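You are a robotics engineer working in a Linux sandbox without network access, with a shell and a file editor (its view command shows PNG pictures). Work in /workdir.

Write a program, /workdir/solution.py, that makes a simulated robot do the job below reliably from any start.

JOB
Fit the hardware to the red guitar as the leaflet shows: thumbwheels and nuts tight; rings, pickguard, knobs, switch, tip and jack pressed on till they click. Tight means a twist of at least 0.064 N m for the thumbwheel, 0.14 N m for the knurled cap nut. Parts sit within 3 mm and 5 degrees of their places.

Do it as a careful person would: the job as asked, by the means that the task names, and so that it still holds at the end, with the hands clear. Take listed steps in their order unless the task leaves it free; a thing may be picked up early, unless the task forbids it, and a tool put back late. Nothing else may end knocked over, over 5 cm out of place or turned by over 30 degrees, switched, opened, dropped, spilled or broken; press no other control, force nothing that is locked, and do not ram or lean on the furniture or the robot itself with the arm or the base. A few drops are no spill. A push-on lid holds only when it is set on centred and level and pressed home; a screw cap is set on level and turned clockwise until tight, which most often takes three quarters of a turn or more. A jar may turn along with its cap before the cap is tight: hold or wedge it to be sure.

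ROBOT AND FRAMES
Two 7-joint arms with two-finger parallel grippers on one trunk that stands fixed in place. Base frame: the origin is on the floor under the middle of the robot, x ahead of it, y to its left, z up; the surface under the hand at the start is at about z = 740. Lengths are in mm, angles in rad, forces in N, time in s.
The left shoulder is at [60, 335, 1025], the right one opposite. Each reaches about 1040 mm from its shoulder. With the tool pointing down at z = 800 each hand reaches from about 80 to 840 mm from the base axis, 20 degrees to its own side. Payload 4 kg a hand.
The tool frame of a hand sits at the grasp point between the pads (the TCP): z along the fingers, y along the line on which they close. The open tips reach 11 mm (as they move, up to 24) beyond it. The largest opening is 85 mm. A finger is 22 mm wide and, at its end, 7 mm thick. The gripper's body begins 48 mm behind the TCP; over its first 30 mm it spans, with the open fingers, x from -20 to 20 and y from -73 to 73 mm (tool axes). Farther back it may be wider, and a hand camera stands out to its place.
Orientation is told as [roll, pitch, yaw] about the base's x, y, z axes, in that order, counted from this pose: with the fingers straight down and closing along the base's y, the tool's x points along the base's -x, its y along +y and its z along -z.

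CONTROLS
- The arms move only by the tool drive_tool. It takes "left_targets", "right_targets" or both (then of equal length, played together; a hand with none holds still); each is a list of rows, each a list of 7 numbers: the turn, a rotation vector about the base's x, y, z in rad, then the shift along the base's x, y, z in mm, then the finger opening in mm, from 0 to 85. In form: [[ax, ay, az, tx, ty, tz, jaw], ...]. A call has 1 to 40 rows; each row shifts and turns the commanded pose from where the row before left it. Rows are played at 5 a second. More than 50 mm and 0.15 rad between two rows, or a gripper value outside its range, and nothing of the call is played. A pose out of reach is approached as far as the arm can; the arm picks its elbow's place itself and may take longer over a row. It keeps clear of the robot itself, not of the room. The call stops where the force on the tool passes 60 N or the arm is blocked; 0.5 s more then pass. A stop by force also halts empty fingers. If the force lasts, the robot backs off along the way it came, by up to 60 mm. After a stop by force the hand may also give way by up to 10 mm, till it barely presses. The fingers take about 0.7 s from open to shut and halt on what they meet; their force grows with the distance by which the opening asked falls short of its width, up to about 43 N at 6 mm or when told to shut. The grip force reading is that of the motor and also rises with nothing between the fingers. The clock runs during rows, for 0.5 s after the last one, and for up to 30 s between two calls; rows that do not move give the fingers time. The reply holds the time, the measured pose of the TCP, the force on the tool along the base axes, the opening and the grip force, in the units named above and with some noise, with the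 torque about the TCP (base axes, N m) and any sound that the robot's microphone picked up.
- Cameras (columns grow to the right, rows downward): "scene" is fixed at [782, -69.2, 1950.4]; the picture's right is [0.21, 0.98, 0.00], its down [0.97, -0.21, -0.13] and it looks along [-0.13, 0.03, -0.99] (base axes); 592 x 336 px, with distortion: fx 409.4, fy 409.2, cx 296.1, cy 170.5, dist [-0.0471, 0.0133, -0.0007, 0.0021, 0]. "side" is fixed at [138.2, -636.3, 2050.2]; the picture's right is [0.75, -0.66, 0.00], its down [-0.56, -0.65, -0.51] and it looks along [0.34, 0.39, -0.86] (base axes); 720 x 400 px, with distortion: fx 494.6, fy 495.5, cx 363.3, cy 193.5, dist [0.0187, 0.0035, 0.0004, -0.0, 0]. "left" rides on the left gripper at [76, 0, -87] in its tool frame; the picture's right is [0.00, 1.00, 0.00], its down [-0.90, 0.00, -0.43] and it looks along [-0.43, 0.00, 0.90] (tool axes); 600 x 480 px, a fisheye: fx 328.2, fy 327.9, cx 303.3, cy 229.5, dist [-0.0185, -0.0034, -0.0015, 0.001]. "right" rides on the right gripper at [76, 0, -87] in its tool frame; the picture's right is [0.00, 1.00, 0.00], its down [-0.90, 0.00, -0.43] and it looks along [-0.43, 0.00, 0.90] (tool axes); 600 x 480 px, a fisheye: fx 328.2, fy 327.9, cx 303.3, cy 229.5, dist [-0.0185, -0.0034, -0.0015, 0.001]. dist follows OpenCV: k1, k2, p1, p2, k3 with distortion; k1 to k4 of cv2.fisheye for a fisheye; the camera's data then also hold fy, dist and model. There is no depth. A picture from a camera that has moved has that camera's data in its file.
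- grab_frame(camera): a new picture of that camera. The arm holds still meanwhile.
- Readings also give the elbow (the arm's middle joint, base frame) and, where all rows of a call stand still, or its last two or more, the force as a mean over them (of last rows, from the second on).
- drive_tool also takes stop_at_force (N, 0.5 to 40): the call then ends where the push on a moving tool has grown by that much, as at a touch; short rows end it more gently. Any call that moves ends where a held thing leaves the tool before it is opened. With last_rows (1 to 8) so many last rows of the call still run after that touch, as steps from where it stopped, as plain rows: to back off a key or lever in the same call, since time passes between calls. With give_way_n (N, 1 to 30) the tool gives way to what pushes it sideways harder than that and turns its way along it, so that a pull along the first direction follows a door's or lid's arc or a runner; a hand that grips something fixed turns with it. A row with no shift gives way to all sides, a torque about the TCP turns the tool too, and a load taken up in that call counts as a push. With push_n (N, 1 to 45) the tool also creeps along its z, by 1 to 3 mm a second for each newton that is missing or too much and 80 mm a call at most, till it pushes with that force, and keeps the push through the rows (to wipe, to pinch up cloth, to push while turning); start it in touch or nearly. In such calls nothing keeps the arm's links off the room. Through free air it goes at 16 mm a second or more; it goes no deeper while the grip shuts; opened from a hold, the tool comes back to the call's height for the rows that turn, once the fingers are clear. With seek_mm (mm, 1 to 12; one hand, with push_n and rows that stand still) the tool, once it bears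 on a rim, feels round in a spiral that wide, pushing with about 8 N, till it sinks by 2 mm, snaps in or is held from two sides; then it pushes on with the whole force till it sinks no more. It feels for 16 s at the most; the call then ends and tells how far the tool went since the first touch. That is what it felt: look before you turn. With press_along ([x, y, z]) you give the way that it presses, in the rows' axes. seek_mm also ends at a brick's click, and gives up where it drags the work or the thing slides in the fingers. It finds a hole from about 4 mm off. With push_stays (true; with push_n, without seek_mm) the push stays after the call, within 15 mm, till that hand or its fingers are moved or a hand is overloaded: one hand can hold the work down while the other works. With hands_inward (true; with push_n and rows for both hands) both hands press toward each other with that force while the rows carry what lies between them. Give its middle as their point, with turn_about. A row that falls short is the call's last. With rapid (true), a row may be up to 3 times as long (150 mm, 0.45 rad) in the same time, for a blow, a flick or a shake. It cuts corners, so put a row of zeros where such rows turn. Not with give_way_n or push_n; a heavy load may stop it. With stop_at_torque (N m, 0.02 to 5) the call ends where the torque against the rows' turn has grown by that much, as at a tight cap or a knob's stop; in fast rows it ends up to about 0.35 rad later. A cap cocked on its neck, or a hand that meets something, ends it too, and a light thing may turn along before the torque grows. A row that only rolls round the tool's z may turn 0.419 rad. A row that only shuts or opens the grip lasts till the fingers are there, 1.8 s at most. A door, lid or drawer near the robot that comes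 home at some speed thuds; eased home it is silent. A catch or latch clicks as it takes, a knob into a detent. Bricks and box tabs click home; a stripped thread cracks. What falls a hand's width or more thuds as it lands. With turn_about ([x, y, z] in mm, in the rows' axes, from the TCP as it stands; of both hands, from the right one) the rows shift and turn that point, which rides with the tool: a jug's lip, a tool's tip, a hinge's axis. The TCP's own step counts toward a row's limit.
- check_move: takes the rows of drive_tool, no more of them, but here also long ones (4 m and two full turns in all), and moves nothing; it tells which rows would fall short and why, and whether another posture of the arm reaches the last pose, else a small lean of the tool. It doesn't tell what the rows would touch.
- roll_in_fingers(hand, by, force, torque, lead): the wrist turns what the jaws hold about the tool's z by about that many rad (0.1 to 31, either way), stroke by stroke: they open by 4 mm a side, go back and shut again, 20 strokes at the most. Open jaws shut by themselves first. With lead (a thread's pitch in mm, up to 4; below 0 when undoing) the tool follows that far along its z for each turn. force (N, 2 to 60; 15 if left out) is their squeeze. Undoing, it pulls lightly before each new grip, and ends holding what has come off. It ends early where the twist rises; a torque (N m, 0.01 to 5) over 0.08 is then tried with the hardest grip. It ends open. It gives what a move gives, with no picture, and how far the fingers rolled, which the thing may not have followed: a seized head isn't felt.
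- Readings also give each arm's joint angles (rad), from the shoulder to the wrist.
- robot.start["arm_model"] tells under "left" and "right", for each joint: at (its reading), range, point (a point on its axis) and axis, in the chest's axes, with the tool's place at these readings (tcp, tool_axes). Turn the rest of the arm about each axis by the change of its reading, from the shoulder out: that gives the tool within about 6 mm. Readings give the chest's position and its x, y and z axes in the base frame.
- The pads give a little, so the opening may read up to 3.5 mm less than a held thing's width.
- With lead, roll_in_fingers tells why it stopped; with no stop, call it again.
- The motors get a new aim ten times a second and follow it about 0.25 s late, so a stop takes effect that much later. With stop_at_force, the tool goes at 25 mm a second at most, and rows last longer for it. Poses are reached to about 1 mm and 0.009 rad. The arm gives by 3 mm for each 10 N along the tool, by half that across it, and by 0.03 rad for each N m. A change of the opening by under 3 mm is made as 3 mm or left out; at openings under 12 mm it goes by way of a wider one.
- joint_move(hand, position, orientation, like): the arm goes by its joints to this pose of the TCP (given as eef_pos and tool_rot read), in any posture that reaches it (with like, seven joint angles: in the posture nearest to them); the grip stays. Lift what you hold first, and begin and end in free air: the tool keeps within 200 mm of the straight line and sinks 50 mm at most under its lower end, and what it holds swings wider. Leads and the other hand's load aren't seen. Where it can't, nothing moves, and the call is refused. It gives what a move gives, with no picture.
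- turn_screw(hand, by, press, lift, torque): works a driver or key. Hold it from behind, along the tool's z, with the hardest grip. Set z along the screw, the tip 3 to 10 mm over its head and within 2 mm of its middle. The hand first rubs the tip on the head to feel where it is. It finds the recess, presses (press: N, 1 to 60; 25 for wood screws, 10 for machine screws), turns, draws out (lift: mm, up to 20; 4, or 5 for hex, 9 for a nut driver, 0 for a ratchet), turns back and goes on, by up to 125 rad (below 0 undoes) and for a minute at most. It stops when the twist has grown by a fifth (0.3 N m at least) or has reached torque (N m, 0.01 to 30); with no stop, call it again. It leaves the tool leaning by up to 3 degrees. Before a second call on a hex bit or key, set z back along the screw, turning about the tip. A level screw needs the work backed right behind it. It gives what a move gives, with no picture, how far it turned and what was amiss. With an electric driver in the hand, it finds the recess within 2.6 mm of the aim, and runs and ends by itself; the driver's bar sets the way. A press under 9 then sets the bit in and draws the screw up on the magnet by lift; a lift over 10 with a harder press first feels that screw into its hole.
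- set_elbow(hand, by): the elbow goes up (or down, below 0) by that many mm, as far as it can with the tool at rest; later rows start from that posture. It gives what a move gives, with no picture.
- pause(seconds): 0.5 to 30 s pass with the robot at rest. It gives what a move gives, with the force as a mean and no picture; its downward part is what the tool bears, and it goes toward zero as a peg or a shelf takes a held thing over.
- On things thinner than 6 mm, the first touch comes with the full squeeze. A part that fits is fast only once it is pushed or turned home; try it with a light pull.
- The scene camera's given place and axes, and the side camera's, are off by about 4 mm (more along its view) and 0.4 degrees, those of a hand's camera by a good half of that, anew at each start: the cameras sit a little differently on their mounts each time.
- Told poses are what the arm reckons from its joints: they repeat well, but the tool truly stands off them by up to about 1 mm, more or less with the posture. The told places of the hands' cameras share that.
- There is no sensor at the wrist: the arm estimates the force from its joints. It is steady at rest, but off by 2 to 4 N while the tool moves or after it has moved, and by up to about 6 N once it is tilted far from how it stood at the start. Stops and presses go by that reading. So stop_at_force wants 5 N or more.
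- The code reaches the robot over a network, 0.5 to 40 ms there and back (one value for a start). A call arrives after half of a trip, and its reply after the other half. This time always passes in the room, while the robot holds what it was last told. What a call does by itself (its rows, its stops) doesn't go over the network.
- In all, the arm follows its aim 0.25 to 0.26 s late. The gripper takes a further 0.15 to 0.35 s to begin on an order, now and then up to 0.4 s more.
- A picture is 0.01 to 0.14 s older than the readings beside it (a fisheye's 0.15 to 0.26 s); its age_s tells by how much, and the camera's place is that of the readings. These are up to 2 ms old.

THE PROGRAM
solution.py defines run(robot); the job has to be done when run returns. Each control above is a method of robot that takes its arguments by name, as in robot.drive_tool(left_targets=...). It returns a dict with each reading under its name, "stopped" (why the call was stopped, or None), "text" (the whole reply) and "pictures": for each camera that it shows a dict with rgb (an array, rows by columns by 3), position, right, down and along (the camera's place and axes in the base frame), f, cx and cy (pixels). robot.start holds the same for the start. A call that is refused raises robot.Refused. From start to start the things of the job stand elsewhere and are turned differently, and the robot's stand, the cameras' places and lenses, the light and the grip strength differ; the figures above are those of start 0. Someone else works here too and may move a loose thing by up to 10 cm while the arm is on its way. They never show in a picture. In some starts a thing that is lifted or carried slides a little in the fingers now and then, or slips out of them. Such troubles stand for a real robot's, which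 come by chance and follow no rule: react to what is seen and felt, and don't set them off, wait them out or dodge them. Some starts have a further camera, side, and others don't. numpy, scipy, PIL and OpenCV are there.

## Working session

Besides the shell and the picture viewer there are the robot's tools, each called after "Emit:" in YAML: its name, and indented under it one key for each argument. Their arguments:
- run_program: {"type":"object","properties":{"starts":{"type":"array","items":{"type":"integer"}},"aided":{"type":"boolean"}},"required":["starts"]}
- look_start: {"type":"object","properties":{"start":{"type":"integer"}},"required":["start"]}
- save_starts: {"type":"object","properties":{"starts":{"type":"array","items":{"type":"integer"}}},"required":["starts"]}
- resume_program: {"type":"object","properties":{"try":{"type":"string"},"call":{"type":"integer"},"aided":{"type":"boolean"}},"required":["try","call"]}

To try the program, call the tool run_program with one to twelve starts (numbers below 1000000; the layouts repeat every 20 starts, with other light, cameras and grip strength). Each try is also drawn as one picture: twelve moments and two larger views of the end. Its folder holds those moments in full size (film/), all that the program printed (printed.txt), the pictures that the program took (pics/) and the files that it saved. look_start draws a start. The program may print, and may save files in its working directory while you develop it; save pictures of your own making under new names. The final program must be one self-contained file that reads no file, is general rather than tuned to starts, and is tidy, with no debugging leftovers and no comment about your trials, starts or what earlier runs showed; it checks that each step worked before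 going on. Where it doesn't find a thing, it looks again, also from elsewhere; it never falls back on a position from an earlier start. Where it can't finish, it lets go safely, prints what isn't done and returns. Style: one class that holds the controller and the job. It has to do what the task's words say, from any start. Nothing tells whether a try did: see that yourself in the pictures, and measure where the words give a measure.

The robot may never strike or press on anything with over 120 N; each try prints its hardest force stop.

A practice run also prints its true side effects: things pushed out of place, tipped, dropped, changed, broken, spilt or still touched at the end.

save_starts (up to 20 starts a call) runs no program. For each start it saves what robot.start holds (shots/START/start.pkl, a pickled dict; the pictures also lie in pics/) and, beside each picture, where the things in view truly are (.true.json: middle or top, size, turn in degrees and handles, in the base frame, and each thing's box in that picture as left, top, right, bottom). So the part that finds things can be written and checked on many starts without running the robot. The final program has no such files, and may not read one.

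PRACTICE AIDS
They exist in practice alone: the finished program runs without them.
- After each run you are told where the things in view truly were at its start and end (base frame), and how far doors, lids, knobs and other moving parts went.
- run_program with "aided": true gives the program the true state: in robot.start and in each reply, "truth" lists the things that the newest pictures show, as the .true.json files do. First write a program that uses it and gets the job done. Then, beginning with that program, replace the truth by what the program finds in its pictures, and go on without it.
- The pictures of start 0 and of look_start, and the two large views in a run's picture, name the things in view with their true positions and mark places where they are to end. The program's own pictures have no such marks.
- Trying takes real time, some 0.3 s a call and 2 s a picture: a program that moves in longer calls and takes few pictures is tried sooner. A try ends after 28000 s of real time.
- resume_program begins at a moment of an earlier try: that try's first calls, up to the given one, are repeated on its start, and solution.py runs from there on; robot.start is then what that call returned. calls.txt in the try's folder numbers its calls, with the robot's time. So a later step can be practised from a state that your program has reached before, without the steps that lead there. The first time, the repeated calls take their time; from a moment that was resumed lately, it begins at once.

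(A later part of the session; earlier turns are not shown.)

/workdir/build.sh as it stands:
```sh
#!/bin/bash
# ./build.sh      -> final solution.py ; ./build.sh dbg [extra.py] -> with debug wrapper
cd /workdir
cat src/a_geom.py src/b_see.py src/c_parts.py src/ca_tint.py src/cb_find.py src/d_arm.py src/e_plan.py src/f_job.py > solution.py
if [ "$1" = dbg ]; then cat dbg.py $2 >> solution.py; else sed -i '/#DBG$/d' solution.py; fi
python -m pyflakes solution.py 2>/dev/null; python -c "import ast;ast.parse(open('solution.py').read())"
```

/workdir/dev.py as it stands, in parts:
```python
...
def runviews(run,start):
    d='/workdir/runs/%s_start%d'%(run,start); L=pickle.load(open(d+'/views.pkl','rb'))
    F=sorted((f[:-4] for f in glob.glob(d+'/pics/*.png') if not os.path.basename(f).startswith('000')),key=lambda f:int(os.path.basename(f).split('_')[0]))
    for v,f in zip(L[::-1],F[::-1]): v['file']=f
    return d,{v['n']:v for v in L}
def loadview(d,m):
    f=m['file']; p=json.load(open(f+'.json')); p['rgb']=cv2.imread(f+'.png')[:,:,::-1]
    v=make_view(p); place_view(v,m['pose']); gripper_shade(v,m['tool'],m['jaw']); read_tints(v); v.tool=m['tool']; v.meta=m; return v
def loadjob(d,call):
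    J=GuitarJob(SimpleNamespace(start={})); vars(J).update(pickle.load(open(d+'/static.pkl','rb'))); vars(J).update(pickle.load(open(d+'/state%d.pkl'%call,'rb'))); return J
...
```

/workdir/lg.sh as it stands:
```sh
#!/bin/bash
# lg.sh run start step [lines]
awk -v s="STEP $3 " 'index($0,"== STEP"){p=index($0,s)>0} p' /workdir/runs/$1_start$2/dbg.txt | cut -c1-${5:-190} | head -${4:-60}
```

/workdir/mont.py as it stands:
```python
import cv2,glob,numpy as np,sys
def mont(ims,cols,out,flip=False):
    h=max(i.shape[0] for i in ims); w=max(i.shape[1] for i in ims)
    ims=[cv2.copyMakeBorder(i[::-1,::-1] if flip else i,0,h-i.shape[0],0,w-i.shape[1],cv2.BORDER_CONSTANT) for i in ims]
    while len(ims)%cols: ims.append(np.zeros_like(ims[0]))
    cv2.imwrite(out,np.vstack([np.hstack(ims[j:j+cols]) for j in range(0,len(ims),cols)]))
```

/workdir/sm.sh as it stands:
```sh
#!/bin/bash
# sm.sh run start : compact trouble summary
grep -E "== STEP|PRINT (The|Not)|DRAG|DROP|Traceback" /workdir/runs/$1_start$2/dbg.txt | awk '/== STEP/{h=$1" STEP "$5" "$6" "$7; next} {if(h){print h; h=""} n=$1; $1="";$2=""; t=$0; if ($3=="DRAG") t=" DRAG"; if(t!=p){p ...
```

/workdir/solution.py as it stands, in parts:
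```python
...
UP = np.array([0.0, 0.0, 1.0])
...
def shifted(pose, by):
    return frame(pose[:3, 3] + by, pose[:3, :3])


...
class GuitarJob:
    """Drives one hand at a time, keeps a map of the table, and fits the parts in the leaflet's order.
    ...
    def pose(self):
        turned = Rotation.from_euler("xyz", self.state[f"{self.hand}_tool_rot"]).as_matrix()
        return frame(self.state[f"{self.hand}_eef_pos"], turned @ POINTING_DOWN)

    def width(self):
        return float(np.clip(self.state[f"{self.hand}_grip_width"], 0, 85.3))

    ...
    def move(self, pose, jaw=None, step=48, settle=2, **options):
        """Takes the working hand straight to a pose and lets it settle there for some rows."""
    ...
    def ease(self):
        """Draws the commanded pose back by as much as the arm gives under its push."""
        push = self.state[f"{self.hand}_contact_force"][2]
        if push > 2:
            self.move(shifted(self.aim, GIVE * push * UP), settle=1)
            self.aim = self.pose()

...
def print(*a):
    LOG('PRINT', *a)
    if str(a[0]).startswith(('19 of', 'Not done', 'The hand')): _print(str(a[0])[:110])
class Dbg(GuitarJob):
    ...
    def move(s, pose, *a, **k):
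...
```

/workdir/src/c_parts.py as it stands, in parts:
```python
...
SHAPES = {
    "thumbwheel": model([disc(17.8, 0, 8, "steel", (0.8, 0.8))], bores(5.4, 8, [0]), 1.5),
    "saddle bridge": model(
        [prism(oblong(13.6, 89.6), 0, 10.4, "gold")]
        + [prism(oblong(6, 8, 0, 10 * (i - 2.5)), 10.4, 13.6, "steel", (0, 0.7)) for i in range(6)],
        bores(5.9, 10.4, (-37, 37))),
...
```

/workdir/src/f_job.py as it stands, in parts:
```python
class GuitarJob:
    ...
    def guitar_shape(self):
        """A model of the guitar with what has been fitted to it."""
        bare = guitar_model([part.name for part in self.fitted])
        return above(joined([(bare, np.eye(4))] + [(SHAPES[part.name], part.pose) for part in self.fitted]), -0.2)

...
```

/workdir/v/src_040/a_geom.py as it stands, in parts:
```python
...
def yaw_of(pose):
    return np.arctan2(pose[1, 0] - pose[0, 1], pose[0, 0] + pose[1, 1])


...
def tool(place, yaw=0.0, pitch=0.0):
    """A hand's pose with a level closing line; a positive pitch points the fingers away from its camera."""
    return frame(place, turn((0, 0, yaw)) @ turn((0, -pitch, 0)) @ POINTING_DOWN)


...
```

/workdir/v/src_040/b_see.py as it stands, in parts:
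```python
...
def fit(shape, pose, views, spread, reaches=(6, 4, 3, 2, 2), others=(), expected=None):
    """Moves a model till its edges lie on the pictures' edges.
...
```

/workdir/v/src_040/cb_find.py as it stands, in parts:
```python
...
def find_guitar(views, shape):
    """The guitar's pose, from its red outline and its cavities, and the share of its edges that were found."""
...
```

Emit:
run_program:
  starts: [1008,1086,1003,1010,1011,1027]
  aided: true

```text
start 1008: the program ran to its end; ended at 1796 s after 753 calls; force stops 0; side effects: none; picture: runs/044_start1008/film.png
truly, at the start (base frame, mm): painted guitar middle [440.0, 115.0, 773.0], turned -90.0 degrees; covered pickup middle [298.0, 520.0, 763.0], turned 135.0 degrees; twin-coil pickup middle [482.0, 631.0, 755.0], turned -165.0 degrees; slim pickup middle [347.0, 421.0, 763.0], turned -48.0 degrees; control plate middle [718.0, 407.0, 757.0], turned 97.0 degrees; saddle bridge middle [313.0, -319.0, 755.0], turned -175.0 degrees; tailpiece bar middle [486.0, -180.0, 756.0], turned -5.0 degrees; pickup ring middle [549.0, 413.0, 752.0], turned -10.0 degrees; pickup ring middle [454.0, 442.0, 752.0], turned -90.0 degrees; control knob middle [439.0, -235.0, 756.0], turned -90.0 degrees; control knob middle [314.0, -184.0, 756.0], turned -45.0 degrees; control knob middle [540.0, -218.0, 756.0], turned -172.0 degrees; pickguard middle [655.0, 575.0, 746.0], turned 148.0 degrees; thumbwheel middle [531.0, -370.0, 744.0], turned 158.0 degrees; knurled cap nut middle [630.0, -266.0, 747.0], turned 157.0 degrees; thumbwheel middle [362.0, -232.0, 752.0], turned -50.0 degrees
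truly, at the end (base frame, mm): painted guitar middle [440.0, 114.0, 773.0], turned -90.0 degrees; covered pickup middle [439.0, 201.0, 781.0], turned 91.0 degrees; twin-coil pickup middle [440.0, 91.0, 781.0], turned -89.0 degrees; slim pickup middle [439.0, 146.0, 781.0], turned -89.0 degrees; control plate middle [330.0, 22.0, 787.0], turned -90.0 degrees; saddle bridge middle [440.0, 41.0, 799.0], turned -90.0 degrees; tailpiece bar middle [441.0, -5.0, 792.0], turned -90.0 degrees; pickup ring middle [440.0, 91.0, 788.0], turned 90.0 degrees; pickup ring middle [439.0, 201.0, 788.0], turned -89.0 degrees; control knob middle [330.0, -28.0, 801.0], turned -32.0 degrees; control knob middle [330.0, 72.0, 801.0], turned -9.0 degrees; control knob middle [330.0, 22.0, 801.0], turned -142.0 degrees; pickguard middle [354.0, 184.0, 790.0], turned -90.0 degrees; thumbwheel middle [477.0, 41.0, 788.0], turned -142.0 degrees; knurled cap nut middle [482.0, -5.0, 803.0], turned 171.0 degrees; thumbwheel middle [403.0, 41.0, 788.0], turned -36.0 degrees
19 of 19: the switch tip is fitted

start 1086: the program ran to its end; ended at 1946 s after 853 calls; force stops 0; side effects: none; picture: runs/044_start1086/film.png
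truly, at the start (base frame, mm): painted guitar middle [623.0, -47.0, 773.0], turned -89.0 degrees; covered pickup middle [671.0, 487.0, 755.0], turned -149.0 degrees; twin-coil pickup middle [487.0, 486.0, 755.0], turned -172.0 degrees; slim pickup middle [493.0, 293.0, 763.0], turned 172.0 degrees; control plate middle [710.0, 225.0, 764.0], turned -179.0 degrees; saddle bridge middle [475.0, -478.0, 754.0], turned 1.0 degrees; tailpiece bar middle [661.0, -325.0, 756.0], turned -90.0 degrees; pickup ring middle [851.0, 245.0, 744.0], turned 21.0 degrees; pickup ring middle [606.0, 287.0, 752.0], turned -88.0 degrees; control knob middle [589.0, -385.0, 756.0], turned -90.0 degrees; control knob middle [522.0, -403.0, 756.0], turned -155.0 degrees; control knob middle [542.0, -588.0, 748.0], turned 148.0 degrees; pickguard middle [714.0, 333.0, 754.0], turned -88.0 degrees; thumbwheel middle [687.0, -381.0, 752.0], turned 75.0 degrees; knurled cap nut middle [748.0, -374.0, 755.0], turned -115.0 degrees; thumbwheel middle [552.0, -360.0, 752.0], turned 9.0 degrees
truly, at the end (base frame, mm): painted guitar middle [623.0, -47.0, 773.0], turned -89.0 degrees; covered pickup middle [622.0, 39.0, 781.0], turned -89.0 degrees; twin-coil pickup middle [624.0, -71.0, 781.0], turned -89.0 degrees; slim pickup middle [622.0, -16.0, 781.0], turned -89.0 degrees; control plate middle [514.0, -142.0, 787.0], turned -89.0 degrees; saddle bridge middle [625.0, -121.0, 799.0], turned -89.0 degrees; tailpiece bar middle [625.0, -167.0, 792.0], turned -89.0 degrees; pickup ring middle [623.0, -71.0, 788.0], turned 91.0 degrees; pickup ring middle [621.0, 39.0, 788.0], turned -89.0 degrees; control knob middle [514.0, -142.0, 801.0], turned -58.0 degrees; control knob middle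 [515.0, -192.0, 801.0], turned -122.0 degrees; control knob middle [512.0, -92.0, 801.0], turned -147.0 degrees; pickguard middle [536.0, 21.0, 790.0], turned -89.0 degrees; thumbwheel middle [662.0, -120.0, 788.0], turned 25.0 degrees; knurled cap nut middle [585.0, -168.0, 803.0], turned -73.0 degrees; thumbwheel middle [588.0, -122.0, 788.0], turned 22.0 degrees
19 of 19: the switch tip is fitted

start 1003: the program ran to its end; ended at 2852 s after 1408 calls; force stops 0; side effects: none; picture: runs/044_start1003/film.png
truly, at the start (base frame, mm): painted guitar middle [635.0, 39.0, 773.0], turned -87.0 degrees; covered pickup middle [742.0, 525.0, 759.0], turned -81.0 degrees; twin-coil pickup middle [551.0, 410.0, 763.0], turned -11.0 degrees; slim pickup middle [507.0, 552.0, 755.0], turned 54.0 degrees; control plate middle [650.0, 312.0, 764.0], turned -178.0 degrees; saddle bridge middle [651.0, -423.0, 747.0], turned 89.0 degrees; tailpiece bar middle [711.0, -225.0, 756.0], turned -90.0 degrees; pickup ring middle [609.0, 534.0, 749.0], turned 143.0 degrees; pickup ring middle [637.0, 384.0, 752.0], turned -87.0 degrees; control knob middle [639.0, -285.0, 756.0], turned -90.0 degrees; control knob middle [553.0, -344.0, 756.0], turned -88.0 degrees; control knob middle [524.0, -302.0, 756.0], turned 178.0 degrees; pickguard middle [807.0, 384.0, 750.0], turned -169.0 degrees; thumbwheel middle [557.0, -438.0, 744.0], turned 20.0 degrees; knurled cap nut middle [771.0, -317.0, 755.0], turned 38.0 degrees; thumbwheel middle [512.0, -264.0, 752.0], turned -25.0 degrees
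truly, at the end (base frame, mm): painted guitar middle [613.0, 29.0, 773.0], turned -93.0 degrees; covered pickup middle [618.0, 115.0, 781.0], turned -93.0 degrees; twin-coil pickup middle [611.0, 5.0, 781.0], turned 87.0 degrees; slim pickup middle [614.0, 61.0, 781.0], turned 87.0 degrees; control plate middle [496.0, -56.0, 787.0], turned -93.0 degrees; saddle bridge middle [608.0, -44.0, 799.0], turned 87.0 degrees; tailpiece bar middle [606.0, -90.0, 792.0], turned -93.0 degrees; pickup ring middle [618.0, 116.0, 788.0], turned 87.0 degrees; pickup ring middle [611.0, 6.0, 788.0], turned -94.0 degrees; control knob middle [499.0, -6.0, 801.0], turned -71.0 degrees; control knob middle [494.0, -106.0, 801.0], turned -77.0 degrees; control knob middle [496.0, -56.0, 801.0], turned -163.0 degrees; pickguard middle [532.0, 104.0, 790.0], turned -94.0 degrees; thumbwheel middle [645.0, -46.0, 788.0], turned 112.0 degrees; knurled cap nut middle [647.0, -92.0, 803.0], turned 86.0 degrees; thumbwheel middle [571.0, -42.0, 788.0], turned -54.0 degrees
19 of 19: the switch tip is fitted

start 1010: the program ran to its end; ended at 1955 s after 863 calls; force stops 0; side effects: none; picture: runs/044_start1010/film.png
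truly, at the start (base frame, mm): painted guitar middle [606.0, 100.0, 773.0], turned -90.0 degrees; covered pickup middle [686.0, 618.0, 755.0], turned 59.0 degrees; twin-coil pickup middle [503.0, 641.0, 755.0], turned 86.0 degrees; slim pickup middle [477.0, 313.0, 749.0], turned 158.0 degrees; control plate middle [661.0, 368.0, 764.0], turned 0.0 degrees; saddle bridge middle [506.0, -175.0, 755.0], turned -90.0 degrees; tailpiece bar middle [615.0, -170.0, 756.0], turned 123.0 degrees; pickup ring middle [498.0, 478.0, 752.0], turned -44.0 degrees; pickup ring middle [604.0, 442.0, 752.0], turned -90.0 degrees; control knob middle [589.0, -235.0, 756.0], turned -90.0 degrees; control knob middle [716.0, -226.0, 756.0], turned -109.0 degrees; control knob middle [522.0, -351.0, 748.0], turned 178.0 degrees; pickguard middle [775.0, 461.0, 750.0], turned 140.0 degrees; thumbwheel middle [597.0, -279.0, 752.0], turned 170.0 degrees; knurled cap nut middle [729.0, -176.0, 755.0], turned -10.0 degrees; thumbwheel middle [550.0, -266.0, 752.0], turned 54.0 degrees
truly, at the end (base frame, mm): painted guitar middle [606.0, 100.0, 773.0], turned -90.0 degrees; covered pickup middle [606.0, 186.0, 781.0], turned 90.0 degrees; twin-coil pickup middle [606.0, 76.0, 781.0], turned 90.0 degrees; slim pickup middle [605.0, 131.0, 781.0], turned 90.0 degrees; control plate middle [494.0, 8.0, 787.0], turned -90.0 degrees; saddle bridge middle [606.0, 27.0, 799.0], turned -91.0 degrees; tailpiece bar middle [606.0, -19.0, 792.0], turned 90.0 degrees; pickup ring middle [606.0, 186.0, 788.0], turned -90.0 degrees; pickup ring middle [606.0, 76.0, 788.0], turned -90.0 degrees; control knob middle [494.0, 8.0, 801.0], turned -78.0 degrees; control knob middle [494.0, -42.0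, 801.0], turned -67.0 degrees; control knob middle [494.0, 58.0, 801.0], turned -153.0 degrees; pickguard middle [521.0, 170.0, 790.0], turned -90.0 degrees; thumbwheel middle [643.0, 26.0, 788.0], turned 141.0 degrees; knurled cap nut middle [565.0, -20.0, 803.0], turned -1.0 degrees; thumbwheel middle [569.0, 26.0, 788.0], turned 77.0 degrees
19 of 19: the switch tip is fitted

start 1011: the program ran to its end; ended at 1895 s after 818 calls; force stops 0; side effects: none; picture: runs/044_start1011/film.png
truly, at the start (base frame, mm): painted guitar middle [508.0, 45.0, 773.0], turned -89.0 degrees; covered pickup middle [386.0, 399.0, 763.0], turned -112.0 degrees; twin-coil pickup middle [433.0, 566.0, 755.0], turned -24.0 degrees; slim pickup middle [413.0, 317.0, 763.0], turned 8.0 degrees; control plate middle [552.0, 314.0, 764.0], turned 175.0 degrees; saddle bridge middle [447.0, -264.0, 755.0], turned 5.0 degrees; tailpiece bar middle [567.0, -213.0, 756.0], turned 115.0 degrees; pickup ring middle [600.0, 526.0, 750.0], turned -37.0 degrees; pickup ring middle [504.0, 392.0, 752.0], turned -90.0 degrees; control knob middle [486.0, -277.0, 756.0], turned -90.0 degrees; control knob middle [468.0, -348.0, 756.0], turned -127.0 degrees; control knob middle [407.0, -308.0, 756.0], turned 97.0 degrees; pickguard middle [775.0, 375.0, 746.0], turned -24.0 degrees; thumbwheel middle [385.0, -270.0, 752.0], turned 5.0 degrees; knurled cap nut middle [592.0, -320.0, 755.0], turned -137.0 degrees; thumbwheel middle [649.0, -316.0, 752.0], turned -79.0 degrees
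truly, at the end (base frame, mm): painted guitar middle [507.0, 44.0, 773.0], turned -89.0 degrees; covered pickup middle [506.0, 130.0, 781.0], turned -90.0 degrees; twin-coil pickup middle [508.0, 21.0, 781.0], turned -89.0 degrees; slim pickup middle [507.0, 75.0, 781.0], turned 90.0 degrees; control plate middle [397.0, -50.0, 787.0], turned -90.0 degrees; saddle bridge middle [508.0, -29.0, 799.0], turned -89.0 degrees; tailpiece bar middle [509.0, -76.0, 792.0], turned 90.0 degrees; pickup ring middle [506.0, 130.0, 788.0], turned -89.0 degrees; pickup ring middle [508.0, 20.0, 788.0], turned -89.0 degrees; control knob middle [397.0, -50.0, 801.0], turned -91.0 degrees; control knob middle [397.0, 0.0, 801.0], turned -78.0 degrees; control knob middle [397.0, -100.0, 801.0], turned 129.0 degrees; pickguard middle [422.0, 113.0, 790.0], turned -90.0 degrees; thumbwheel middle [471.0, -30.0, 788.0], turned -6.0 degrees; knurled cap nut middle [550.0, -75.0, 803.0], turned -139.0 degrees; thumbwheel middle [545.0, -29.0, 788.0], turned -69.0 degrees
19 of 19: the switch tip is fitted

start 1027: the program ran to its end; ended at 2173 s after 964 calls; force stops 0; side effects: none; picture: runs/044_start1027/film.png
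truly, at the start (base frame, mm): painted guitar middle [644.0, 96.0, 773.0], turned -89.0 degrees; covered pickup middle [498.0, 567.0, 760.0], turned -122.0 degrees; twin-coil pickup middle [543.0, 470.0, 763.0], turned -9.0 degrees; slim pickup middle [533.0, 380.0, 763.0], turned -69.0 degrees; control plate middle [685.0, 365.0, 764.0], turned -166.0 degrees; saddle bridge middle [809.0, -218.0, 754.0], turned 87.0 degrees; tailpiece bar middle [773.0, -163.0, 756.0], turned -64.0 degrees; pickup ring middle [631.0, 639.0, 744.0], turned 15.0 degrees; pickup ring middle [661.0, 436.0, 752.0], turned -86.0 degrees; control knob middle [639.0, -235.0, 756.0], turned -90.0 degrees; control knob middle [831.0, -262.0, 748.0], turned -98.0 degrees; control knob middle [636.0, -323.0, 756.0], turned 153.0 degrees; pickguard middle [870.0, 427.0, 746.0], turned 121.0 degrees; thumbwheel middle [538.0, -245.0, 752.0], turned 65.0 degrees; knurled cap nut middle [559.0, -339.0, 750.0], turned -3.0 degrees; thumbwheel middle [660.0, -391.0, 744.0], turned 13.0 degrees
truly, at the end (base frame, mm): painted guitar middle [643.0, 96.0, 773.0], turned -89.0 degrees; covered pickup middle [642.0, 182.0, 781.0], turned -89.0 degrees; twin-coil pickup middle [644.0, 73.0, 781.0], turned 91.0 degrees; slim pickup middle [643.0, 127.0, 781.0], turned -89.0 degrees; control plate middle [534.0, 3.0, 787.0], turned -89.0 degrees; saddle bridge middle [644.0, 23.0, 799.0], turned 91.0 degrees; tailpiece bar middle [644.0, -23.0, 792.0], turned -89.0 degrees; pickup ring middle [642.0, 182.0, 788.0], turned 91.0 degrees; pickup ring middle [644.0, 72.0, 788.0], turned -89.0 degrees; control knob middle [535.0, -47.0, 801.0], turned -79.0 degrees; control knob middle [533.0, 53.0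, 801.0], turned -72.0 degrees; control knob middle [534.0, 3.0, 801.0], turned -132.0 degrees; pickguard middle [557.0, 165.0, 790.0], turned -89.0 degrees; thumbwheel middle [681.0, 23.0, 788.0], turned 53.0 degrees; knurled cap nut middle [604.0, -24.0, 803.0], turned -155.0 degrees; thumbwheel middle [607.0, 22.0, 788.0], turned 12.0 degrees
19 of 19: the switch tip is fitted
```

```bash
cd /workdir; for s in 1003 1008 1010 1011 1027 1086; do echo "--- $s"; ./sm.sh 044 $s 110 | grep -v "did not come fast" | awk '/STEP/{h=$0;next}{if(h)print h;h="";print}' | tail -40; done
```

```text
--- 1003
41 STEP 1 thumbwheel cpu
   101  PRINT The thumbwheel: the arm stopped in row 9 (right hand): the arm was blocked; the commanded pose i
   102  PRINT The thumbwheel: the arm stopped in row 2 (right hand): the arm was blocked; the commanded pose i
   105  PRINT The thumbwheel: the arm stopped in row 1 (right hand): the arm was blocked; the commanded pose i
   143  PRINT The thumbwheel: its thread does not take this way up
1036 STEP 13 control plate
   1043  PRINT The control plate: it is no longer where it was seen
--- 1008
--- 1010
--- 1011
--- 1027
--- 1086
```

```bash
cd /workdir && ./lg.sh 044 1003 1 75 190; grep "== STEP" runs/044_start1003/dbg.txt
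```

```text
41 58 == STEP 1 thumbwheel cpu 27.91
43 85    joint_move [-1.3 0.2 -0.7 1.8 0.2 1.2 2.2]
50 102  inspect thumbwheel [556.8 -437.2 741.4] y1 t1 s0.60 -> thumbwheel [556.3 -437.6 744.0] y-177 t0 s0.28 [6.0 6.9 9.2 6.1 12.0] ['thumb t179 y0 0.27']
50 102  pick right pitch 0.00 cost 0.22 open 31.80 to seat q3 -0.46
58 114    shut to 18.10
58 114    width 18.10 held [0.0 0.0 26.3]
63 121    load slid 0.26 0.57 [-0.2 -0.1 0.0] [0.0 0.4 -0.0]
63 121    guitar 0.85 [-0.2 0.8 0.5]
65 122    load slid 0.12 0.53 [-0.0 -0.1 0.0] [-0.0 0.5 -0.0]
65 122    guitar 0.85 [-0.3 0.2 -0.2]
68 129    push 6  [70.2 37.4 2.9] [-2.5, -0.6, 5.3]
68 129 PRINT TEST no press
72 135    confirm
72 135 PRINT The thumbwheel: it did not come fast
80 146  inspect thumbwheel [675.9 -31.4 788.0] y-166 t0 s1.00 -> thumbwheel [675.6 -31.6 788.0] y-168 t0 s0.14 [5.5 4.7 8.2 3.6 0.0] ['thumb t90 y3 0.01']
80 146  pick right pitch 0.00 cost 0.48 open 31.80 to seat q3 -0.48
87 159    shut to 17.80
87 159    width 17.80 held [0.3 0.0 26.3]
92 163    load slid 0.98 0.65 [-0.9 -0.0 -0.1] [0.0 0.5 0.0]
92 163    guitar 0.85 [-0.3 -0.2 -0.0]
94 164    load slid 0.99 0.63 [-1.0 -0.0 -0.1] [-0.0 0.5 -0.0]
94 164    guitar 0.88 [-0.0 -0.3 0.4]
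97 169    push 6  [70.3 36.8 14.3] [0.5, 0.9, -0.5]
98 171    push 6  [70.3 36.6 0.2] [-2.2, -2.3, 5.6]
99 173    push 6  [70.3 36.7 0.2] [-1.2, -1.2, 5.1]
101 174    stopped stopped in row 9 (right hand): the arm was blocked; the commanded pose is now the measured one
101 174    extra {'stops so far': 1}
101 177 PRINT The thumbwheel: the arm stopped in row 9 (right hand): the arm was blocked; the commanded pose is now the measured one
102 177    stopped stopped in row 2 (right hand): the arm was blocked; the commanded pose is now the measured one
102 177    extra {'stops so far': 2}
102 179 PRINT The thumbwheel: the arm stopped in row 2 (right hand): the arm was blocked; the commanded pose is now the measured one
103 179    stopped stopped in row 2 (right hand): the arm was blocked; the commanded pose is now the measured one
103 179    extra {'stops so far': 3}
103 180 PRINT The thumbwheel: the arm stopped in row 2 (right hand): the arm was blocked; the commanded pose is now the measured one
104 180    extra {'stops so far': 3}
105 181    stopped stopped in row 1 (right hand): the arm was blocked; the commanded pose is now the measured one
105 181    extra {'stops so far': 4}
105 182 PRINT The thumbwheel: the arm stopped in row 1 (right hand): the arm was blocked; the commanded pose is now the measured one
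106 182    extra {'stops so far': 4}
107 183    extra {'stops so far': 4}
108 185    extra {'stops so far': 4}
109 188    extra {'stops so far': 4}
110 189    load slid 1.00 0.31 [-1.0 -0.1 -0.1] [-0.0 0.2 -0.0]
111 189    extra {'stops so far': 4}
112 192    extra {'stops so far': 4}
113 193    extra {'stops so far': 4}
114 194    extra {'stops so far': 4}
114 196    set down thumbwheel [605.0 -253.8 752.0] y-105 t0 s1.00
115 196    extra {'stops so far': 4}
116 196    extra {'stops so far': 4}
117 198    extra {'stops so far': 4}
118 203    extra {'stops so far': 4}
120 204    extra {'stops so far': 4}
121 205    extra {'stops so far': 4}
122 210    extra {'stops so far': 4}
123 211  inspect thumbwheel [605.0 -253.8 752.0] y-105 t0 s1.00 -> thumbwheel [605.0 -252.5 752.0] y-104 t0 s0.23 [6.2 7.1 7.1 5.8 11.4] []
123 211  pick right pitch 0.00 cost 0.22 open 31.80 to seat q3 -0.45
124 211    extra {'stops so far': 4}
125 212    extra {'stops so far': 4}
126 215    extra {'stops so far': 4}
128 216    extra {'stops so far': 4}
129 219    extra {'stops so far': 4}
130 220    extra {'stops so far': 4}
131 222    extra {'stops so far': 4}
131 224    shut to 16.60
131 224    width 16.60 held [-0.1 0.0 26.1]
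132 224    extra {'stops so far': 4}
133 226    extra {'stops so far': 4}
134 227    extra {'stops so far': 4}
135 230    extra {'stops so far': 4}
136 231    load slid 0.27 0.73 [-0.2 -0.2 0.0] [0.1 0.4 -0.0]
136 231    guitar 0.28 [-4.3 -14.3 -0.1]
137 231    extra {'stops so far': 4}
138 232    load slid 0.25 0.72 [-0.2 -0.2 0.0] [0.1 0.4 -0.0]
138 232    guitar 0.25 [0.2 -0.3 0.1]
41 58 == STEP 1 thumbwheel cpu 27.91
496 911 == STEP 2 thumbwheel cpu 56.90
538 1064 == STEP 3 saddle bridge cpu 59.28
569 1112 == STEP 4 tailpiece bar cpu 60.64
596 1154 == STEP 5 cap nut cpu 61.93
658 1431 == STEP 6 cap nut cpu 64.66
745 1757 == STEP 7 covered pickup cpu 69.85
797 1841 == STEP 8 slim pickup cpu 72.54
823 1884 == STEP 9 twin-coil pickup cpu 73.55
848 1927 == STEP 10 pickup ring cpu 74.48
923 2044 == STEP 11 pickup ring cpu 78.21
958 2102 == STEP 12 pickguard cpu 79.42
1036 2221 == STEP 13 control plate cpu 82.49
1095 2331 == STEP 14 control knob cpu 95.59
1134 2397 == STEP 15 control knob cpu 98.37
1189 2483 == STEP 16 control knob cpu 100.35
1225 2541 == STEP 17 jack cpu 101.62
1281 2623 == STEP 18 switch cpu 103.96
1342 2728 == STEP 19 switch tip cpu 107.14
```

```bash
cd /workdir && sed -n 92,112p runs/044_start1003/calls.txt; cp solution.py v/sol_044.py; ./build.sh; cat >> solution.py <<'E'

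def run(robot):
    J = GuitarJob(robot); J.hand = 'right'; J.aim = J.pose(); J.jaw = 0
    def show(t): print(t, J.pose()[:3, 3].round(1), J.state['right_contact_force'], J.state['right_wrist_torque'], J.width(), J.state.get('stopped'), J.state.get('heard'))
    show('start')
    J.ease(); show('eased')
    for i in range(8):
        J.move(shifted(J.aim, 1.5 * UP), settle=3, stop_at_force=30); show('up')
    robot.grab_frame(camera='right')
E
```

```text
92 163.2 s grab_frame
93 164.5 s drive_tool
94 164.5 s grab_frame
95 165.8 s drive_tool
96 167.5 s drive_tool
97 169.4 s drive_tool
98 171.4 s drive_tool
99 173.3 s drive_tool
100 174.2 s drive_tool
101 177.0 s drive_tool
102 178.6 s drive_tool
103 180.2 s drive_tool
104 181.1 s drive_tool
105 182.3 s drive_tool
106 183.2 s drive_tool
107 184.6 s drive_tool
108 187.7 s drive_tool
109 189.0 s drive_tool
110 189.0 s grab_frame
111 191.8 s drive_tool
112 192.8 s drive_tool
```

Emit:
resume_program:
  try: "044_start1003"
  call: 99
  aided: true

```text
start 1003: the program ran to its end; ended at 185 s after 10 calls; force stops 0; side effects: gt wheel0 is still touched; picture: runs/045_start1003/film.png
truly, at the start (base frame, mm): painted guitar middle [635.0, 39.0, 773.0], turned -87.0 degrees; covered pickup middle [742.0, 525.0, 759.0], turned -81.0 degrees; twin-coil pickup middle [551.0, 410.0, 763.0], turned -11.0 degrees; slim pickup middle [507.0, 552.0, 755.0], turned 54.0 degrees; control plate middle [650.0, 312.0, 764.0], turned -178.0 degrees; saddle bridge middle [651.0, -423.0, 747.0], turned 89.0 degrees; tailpiece bar middle [711.0, -225.0, 756.0], turned -90.0 degrees; pickup ring middle [609.0, 534.0, 749.0], turned 143.0 degrees; pickup ring middle [637.0, 384.0, 752.0], turned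 -87.0 degrees; control knob middle [639.0, -285.0, 756.0], turned -90.0 degrees; control knob middle [553.0, -344.0, 756.0], turned -88.0 degrees; control knob middle [524.0, -302.0, 756.0], turned 178.0 degrees; pickguard middle [807.0, 384.0, 750.0], turned -169.0 degrees; thumbwheel middle [557.0, -438.0, 744.0], turned 20.0 degrees; knurled cap nut middle [771.0, -317.0, 755.0], turned 38.0 degrees; thumbwheel middle [512.0, -264.0, 752.0], turned -25.0 degrees
truly, at the end (base frame, mm): painted guitar middle [634.0, 39.0, 773.0], turned -87.0 degrees; covered pickup middle [742.0, 525.0, 759.0], turned -81.0 degrees; twin-coil pickup middle [551.0, 410.0, 763.0], turned -11.0 degrees; slim pickup middle [507.0, 552.0, 755.0], turned 54.0 degrees; control plate middle [650.0, 312.0, 764.0], turned -178.0 degrees; saddle bridge middle [651.0, -423.0, 747.0], turned 89.0 degrees; tailpiece bar middle [711.0, -225.0, 756.0], turned -90.0 degrees; pickup ring middle [609.0, 534.0, 749.0], turned 143.0 degrees; pickup ring middle [637.0, 384.0, 752.0], turned -87.0 degrees; control knob middle [639.0, -285.0, 756.0], turned -90.0 degrees; control knob middle [553.0, -344.0, 756.0], turned -88.0 degrees; control knob middle [524.0, -302.0, 756.0], turned 178.0 degrees; pickguard middle [807.0, 384.0, 750.0], turned -169.0 degrees; thumbwheel middle [675.0, -32.0, 791.0], turned 13.0 degrees; knurled cap nut middle [771.0, -317.0, 755.0], turned 38.0 degrees; thumbwheel middle [512.0, -264.0, 752.0], turned -25.0 degrees
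start [675.5 -31.2 810.4] [-1.2, -1.2, 5.1] [-0.02, 0.12, -0.12] 16.6 None None
eased [675.5 -31.2 810.4] [0.3, -0.4, 2.9] [0.0, 0.12, -0.1] 16.6 None None
up [675.5 -31.1 810.4] [-0.8, -2.2, 1.6] [-0.1, 0.1, -0.11] 16.6 None None
up [675.5 -31.1 810.4] [1.7, 0.1, -1.6] [-0.1, 0.12, -0.1] 16.6 None None
up [675.5 -31.1 810.4] [1.9, 0.8, -6.8] [-0.08, 0.08, -0.11] 16.6 None None
up [675.5 -31.1 810.4] [1.8, 0.9, -9.5] [-0.07, 0.1, -0.11] 16.6 None None
up [675.1 -31.5 810.5] [-0.7, 0.4, -10.3] [-0.2, 0.17, -0.11] 16.6 None None
up [675.2 -31.5 810.5] [-1.2, 0.3, -9.4] [-0.18, 0.12, -0.11] 16.6 None None
up [674.8 -32.1 810.5] [2.0, 0.9, -10.3] [-0.15, 0.12, -0.13] 16.6 None None
up [674.6 -32.2 810.5] [1.8, 0.8, -9.9] [-0.09, 0.1, -0.11] 16.6 None None
```

```bash
cd /workdir && python - <<'E'
import glob,re,numpy as np
R={}
for f in sorted(glob.glob('runs/030*/dbg.txt')+glob.glob('runs/044*/dbg.txt')+glob.glob('runs/043*/dbg.txt')+glob.glob('runs/022*/dbg.txt')):
    st=0; S=[]
    for l in open(f):
        m=re.search(r'== STEP (\d+)',l)
        if m: st=int(m[1])
        m=re.search(r'^(\d+) \d+    guitar (\S+) \[',l)
        if m: S.append((0 if m[2]=='False' else float(m[2]),st,int(m[1])))
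    if S:
        S.sort(); print(f[5:-8],len(S),'median',S[len(S)//2][0],'low',S[:4])
E
grep -v "stops so far" runs/044_start1003/dbg.txt | sed -n '/^136 /,/^330 /p' | cut -c1-150 | head -70
```

```text
022_start20 55 median 0.6 low [(0.51, 8, 317), (0.51, 8, 319), (0.51, 8, 327), (0.52, 7, 293)]
022_start21 58 median 0.62 low [(0.42, 3, 162), (0.48, 14, 528), (0.52, 12, 459), (0.52, 12, 461)]
022_start22 57 median 0.62 low [(0.47, 9, 399), (0.49, 9, 397), (0.49, 9, 407), (0.51, 13, 534)]
022_start23 58 median 0.62 low [(0.43, 12, 527), (0.51, 9, 388), (0.52, 12, 514), (0.53, 9, 396)]
022_start24 57 median 0.59 low [(0.47, 16, 607), (0.47, 16, 609), (0.48, 9, 357), (0.49, 9, 365)]
022_start25 59 median 0.6 low [(0.47, 9, 318), (0.48, 13, 461), (0.49, 9, 326), (0.51, 9, 316)]
022_start26 59 median 0.59 low [(0.51, 11, 395), (0.51, 11, 397), (0.51, 12, 423), (0.51, 15, 516)]
022_start27 57 median 0.59 low [(0.49, 16, 706), (0.49, 17, 738), (0.5, 16, 708), (0.51, 12, 583)]
022_start28 57 median 0.6 low [(0.49, 9, 303), (0.5, 9, 301), (0.5, 13, 415), (0.51, 9, 311)]
022_start29 58 median 0.6 low [(0.45, 13, 469), (0.48, 12, 431), (0.49, 9, 343), (0.49, 11, 397)]
022_start30 58 median 0.61 low [(0.45, 12, 443), (0.46, 12, 445), (0.48, 11, 395), (0.49, 11, 393)]
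022_start34 54 median 0.6 low [(0.52, 8, 327), (0.52, 13, 471), (0.52, 13, 473), (0.53, 8, 317)]
030_start200 57 median 0.59 low [(0.53, 14, 593), (0.54, 9, 429), (0.54, 11, 488), (0.54, 14, 595)]
030_start201 63 median 0.6 low [(0.5, 13, 546), (0.51, 13, 554), (0.51, 13, 592), (0.52, 13, 538)]
030_start202 57 median 0.58 low [(0.49, 11, 387), (0.51, 9, 338), (0.51, 11, 385), (0.52, 9, 330)]
030_start203 57 median 0.61 low [(0.52, 9, 386), (0.53, 9, 394), (0.53, 11, 495), (0.54, 11, 493)]
030_start204 57 median 0.61 low [(0.5, 11, 471), (0.51, 13, 547), (0.52, 13, 549), (0.53, 11, 469)]
030_start205 58 median 0.6 low [(0.47, 12, 441), (0.51, 12, 439), (0.51, 14, 516), (0.51, 14, 518)]
030_start206 57 median 0.59 low [(0.51, 12, 444), (0.53, 12, 442), (0.53, 16, 583), (0.54, 11, 414)]
030_start207 61 median 0.59 low [(0.44, 9, 583), (0.45, 9, 581), (0.47, 9, 591), (0.5, 11, 640)]
030_start208 57 median 0.6 low [(0.51, 9, 315), (0.52, 9, 313), (0.52, 12, 402), (0.52, 12, 404)]
030_start209 59 median 0.61 low [(0.51, 12, 545), (0.51, 12, 547), (0.52, 11, 514), (0.53, 8, 432)]
030_start210 57 median 0.6 low [(0.46, 9, 330), (0.48, 9, 338), (0.5, 9, 328), (0.51, 14, 498)]
030_start211 58 median 0.59 low [(0.44, 16, 563), (0.44, 16, 565), (0.44, 17, 594), (0.44, 17, 596)]
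043_start1003 57 median 0.58 low [(0.36, 16, 851), (0.37, 16, 849), (0.4, 12, 646), (0.45, 12, 644)]
043_start1008 17 median 0.28 low [(0, 1, 63), (0, 1, 152), (0, 1, 356), (0.27, 1, 114)]
043_start1010 59 median 0.6 low [(0.31, 16, 791), (0.31, 16, 828), (0.33, 16, 789), (0.33, 16, 826)]
043_start1011 56 median 0.59 low [(0.42, 15, 689), (0.43, 15, 687), (0.47, 15, 628), (0.48, 15, 626)]
043_start1027 53 median 0.56 low [(0.35, 16, 855), (0.35, 16, 857), (0.44, 12, 672), (0.45, 12, 674)]
043_start1050 72 median 0.59 low [(0.45, 9, 335), (0.47, 9, 343), (0.47, 11, 446), (0.48, 9, 333)]
043_start1058 62 median 0.54 low [(0.37, 15, 756), (0.37, 15, 814), (0.37, 15, 816), (0.38, 15, 758)]
043_start1073 67 median 0.58 low [(0.47, 15, 588), (0.48, 6, 227), (0.48, 15, 590), (0.49, 14, 504)]
043_start1086 35 median 0.59 low [(0.52, 6, 290), (0.52, 6, 292), (0.52, 11, 999), (0.53, 5, 270)]
043_start232 100 median 0.52 low [(0.36, 2, 220), (0.4, 13, 779), (0.47, 13, 777), (0.48, 9, 454)]
043_start234 67 median 0.57 low [(0.49, 11, 531), (0.49, 15, 764), (0.49, 15, 766), (0.49, 16, 797)]
043_start235 69 median 0.6 low [(0.54, 15, 645), (0.55, 11, 389), (0.55, 15, 621), (0.55, 15, 643)]
044_start1003 71 median 0.61 low [(0.25, 1, 138), (0.28, 1, 136), (0.33, 1, 224), (0.33, 1, 308)]
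044_start1008 57 median 0.6 low [(0.52, 17, 645), (0.52, 17, 647), (0.52, 17, 657), (0.53, 12, 462)]
044_start1010 65 median 0.62 low [(0.51, 9, 364), (0.52, 15, 619), (0.53, 9, 372), (0.54, 9, 362)]
044_start1011 61 median 0.61 low [(0.51, 16, 618), (0.52, 9, 328), (0.52, 9, 330), (0.52, 15, 562)]
044_start1027 58 median 0.6 low [(0.51, 9, 425), (0.53, 9, 433), (0.53, 11, 507), (0.53, 12, 586)]
044_start1086 58 median 0.58 low [(0.53, 9, 382), (0.53, 16, 653), (0.53, 16, 655), (0.54, 5, 272)]
136 231    load slid 0.27 0.73 [-0.2 -0.2 0.0] [0.1 0.4 -0.0]
136 231    guitar 0.28 [-4.3 -14.3 -0.1]
138 232    load slid 0.25 0.72 [-0.2 -0.2 0.0] [0.1 0.4 -0.0]
138 232    guitar 0.25 [0.2 -0.3 0.1]
141 239    push 6  [69.2 37.3 0.2] [0.0, 0.7, 5.9]
143 242 PRINT The thumbwheel: its thread does not take this way up
147 248    load slid 0.18 0.55 [0.0 0.2 0.1] [-0.0 0.5 -0.0]
150 254    set down thumbwheel [604.2 -255.2 752.0] y-139 t180 s1.00
159 267  inspect thumbwheel [604.2 -255.2 752.0] y-139 t180 s1.00 -> thumbwheel [604.1 -255.1 752.0] y30 t180 s0.25 [5.9 7.1 7.0 7.4 7.5] ['thumb t0 y
159 267  pick right pitch 30.00 cost 3.09 open 31.80 to [582.7 -477.9 752.0] q3 -0.44
167 279    shut to 16.60
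167 279    width 16.60 held [1.3 -0.0 20.2]
172 286    load slid 0.14 0.71 [-0.1 -0.1 0.0] [0.0 0.8 -0.0]
175 291    set down thumbwheel [584.7 -475.2 753.4] y-89 t90 s1.00
184 305  inspect thumbwheel [584.7 -475.2 753.4] y-89 t90 s1.00 -> thumbwheel [584.0 -475.2 748.9] y56 t90 s0.20 [4.5 4.2 9.2 7.4 2.5] ['thumb t89 y90
184 305  pick right pitch 45.00 cost 4.08 open 25.80 to [585.0 -474.6 743.9] q3 0.07
192 321    shut to 16.30
192 321    width 16.30 held [-2.4 0.0 26.6]
197 328    load slid 0.47 0.64 [0.3 -0.1 0.3] [0.0 0.3 0.0]
200 333    set down thumbwheel [585.5 -473.2 749.1] y60 t0 s1.00
209 350  inspect thumbwheel [585.5 -473.2 749.1] y60 t0 s1.00 -> thumbwheel [585.3 -473.8 744.0] y61 t0 s0.38 [5.8 7.2 9.2 9.6 0.3] []
209 350  pick right pitch -0.00 cost 0.16 open 31.80 to seat q3 -0.35
217 362    shut to 16.60
217 362    width 16.60 held [0.1 0.0 26.3]
222 369    load slid 0.28 0.65 [-0.3 -0.1 -0.0] [0.0 0.0 0.0]
222 369    guitar 0.36 [-8.4 0.5 -0.1]
224 371    load slid 0.31 0.66 [-0.3 -0.1 -0.0] [0.1 0.0 -0.0]
224 371    guitar 0.33 [0.0 -0.4 -0.2]
227 377    push 6  [69.2 37.0 0.2] [-2.5, -1.1, 5.9]
229 380 PRINT The thumbwheel: its thread does not take this way up
233 385    load slid 0.11 0.50 [0.1 0.1 0.0] [-0.0 0.1 -0.0]
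236 391    set down thumbwheel [605.3 -254.1 752.0] y180 t180 s1.00
245 406  inspect thumbwheel [605.3 -254.1 752.0] y180 t180 s1.00 -> thumbwheel [605.4 -254.5 752.0] y-90 t180 s0.34 [6.9 7.2 7.2 9.1 4.4] ['thumb t0 y
245 406  pick right pitch 30.00 cost 3.15 open 31.80 to [683.5 -298.3 760.0] q3 -0.39
253 420    shut to 16.60
253 420    width 16.60 held [1.4 0.0 20.4]
258 428    load slid 0.10 0.64 [-0.1 0.1 -0.0] [-0.0 0.4 0.0]
261 434    set down thumbwheel [685.5 -294.6 761.6] y-75 t90 s1.00
270 447  inspect thumbwheel [685.5 -294.6 761.6] y-75 t90 s1.00 -> thumbwheel [685.3 -295.0 756.9] y68 t90 s0.16 [5.3 4.6 6.2 6.9 11.0] ['thumb t90 y-
270 447  pick right pitch 30.00 cost 3.59 open 25.80 to [705.0 -294.6 751.6] q3 -0.15
278 463    shut to 16.30
278 463    width 16.30 held [-6.0 0.0 23.7]
283 470    load slid 0.57 0.62 [0.4 -0.1 0.4] [-0.0 -0.1 -0.0]
286 476    set down thumbwheel [705.5 -295.1 757.5] y75 t0 s1.00
295 491  inspect thumbwheel [705.5 -295.1 757.5] y75 t0 s1.00 -> thumbwheel [704.9 -294.6 752.0] y75 t0 s0.22 [4.8 7.0 6.7 9.7 0.0] []
295 491  pick right pitch 0.00 cost 0.17 open 31.80 to seat q3 -0.41
303 504    shut to 16.60
303 504    width 16.60 held [0.2 -0.0 26.9]
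308 510    load slid 0.16 0.57 [-0.1 -0.1 0.0] [0.0 0.4 -0.0]
308 510    guitar 0.33 [-0.9 0.2 0.1]
310 511    load slid 0.16 0.55 [-0.1 -0.1 0.0] [0.0 0.4 0.0]
310 511    guitar 0.35 [0.3 0.0 -0.0]
313 518    push 6  [69.9 37.5 0.3] [-1.2, -0.3, 5.6]
315 521 PRINT The thumbwheel: its thread does not take this way up
319 525    load slid 0.21 0.48 [-0.2 0.1 -0.0] [0.1 0.0 0.0]
322 532    set down thumbwheel [604.7 -254.8 752.0] y63 t180 s1.00
331 548  inspect thumbwheel [604.7 -254.8 752.0] y63 t180 s1.00 -> thumbwheel [605.0 -255.0 752.0] y27 t180 s0.26 [6.2 7.2 7.2 7.4 10.3] ['thumb t0 y1
331 548  pick right pitch 45.00 cost 3.15 open 31.80 to [584.1 -258.5 760.2] q3 -0.45
339 566    shut to 16.60
339 566    width 16.60 held [3.7 -0.0 21.3]
344 574    load slid 0.72 0.67 [-0.6 0.0 -0.4] [-0.0 0.2 0.0]
347 580    set down thumbwheel [585.1 -254.6 760.9] y30 t90 s1.00
356 594  inspect thumbwheel [585.1 -254.6 760.9] y30 t90 s1.00 -> thumbwheel [584.9 -254.4 756.9] y122 t90 s0.23 [5.2 4.5 8.2 8.1 5.8] ['thumb t90 y-1
356 594  pick right pitch 30.00 cost 2.37 open 31.80 to [705.0 -294.6 751.6] q3 0.19
364 610    shut to 16.30
364 610    width 16.30 held [-6.9 0.0 23.7]
369 617    load slid 0.53 0.65 [0.3 -0.1 0.4] [-0.0 -0.2 -0.0]
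373 624    set down thumbwheel [705.5 -293.5 756.4] y120 t0 s1.00
382 640  inspect thumbwheel [705.5 -293.5 756.4] y120 t0 s1.00 -> thumbwheel [705.4 -292.8 752.0] y119 t0 s0.28 [6.0 7.0 6.8 9.7 0.2] []
382 640  pick right pitch 0.00 cost 0.17 open 31.80 to seat q3 -0.31
```

```bash
cd /workdir && cat > m7.py <<'E'
from dev import *
import time
d,V=runviews('044',1003); J=loadjob(d,41); g0=J.guitar.copy()
for n in (136,138,222,308):
    v=loadview(d,V[n]); shape=J.guitar_shape(); others=[(SHAPES['thumbwheel'],v.tool@V[n]['load'][1])]
    t=time.time(); g,s=find_guitar([v],shape); print(n,'find',g[:3,3].round(1),np.degrees(yaw_of(g)).round(1),round(s,2),round(time.time()-t,1))
    t=time.time()
    pose, share = fit(shape, g, [v], (0.0015, 0.0015, 0.01, 2, 2, 0.3), (5, 3, 2, 2), others); print('   refit',pose[:3,3].round(1),round(share,2))
E
python m7.py; grep -v "stops so far" runs/044_start1003/dbg.txt | sed -n '/^390 /,/^496 /p' | grep -E "guitar|PRINT|push" | cut -c1-150
```

```text
136 find [612.2  27.4 783.2] -93.3 0.88 0.3
   refit [612.2  27.4 783.2] 0.88
138 find [612.5  27.2 783.5] -93.3 0.86 0.3
   refit [612.5  27.2 783.5] 0.86
222 find [612.1  27.4 783.6] -93.4 0.88 0.3
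   refit [612.1  27.4 783.6] 0.88
308 find [612.1  27.2 783.5] -93.4 0.85 0.3
   refit [612.1  27.2 783.5] 0.88
395 658    guitar 0.85 [-17.0 0.8 -0.2]
397 660    guitar 0.86 [0.1 0.1 0.1]
400 666    push 6  [70.3 37.0 0.1] [-0.3, -1.1, 5.7]
402 670 PRINT The thumbwheel: its thread does not take this way up
482 797    guitar 0.85 [0.0 0.3 0.0]
484 799    guitar 0.84 [-0.0 -0.3 0.0]
487 805    push 6  [69.7 36.7 2.7] [-1.7, -0.7, 6.3]
496 911    guitar 0.80 [-0.4 0.1 0.1]
```

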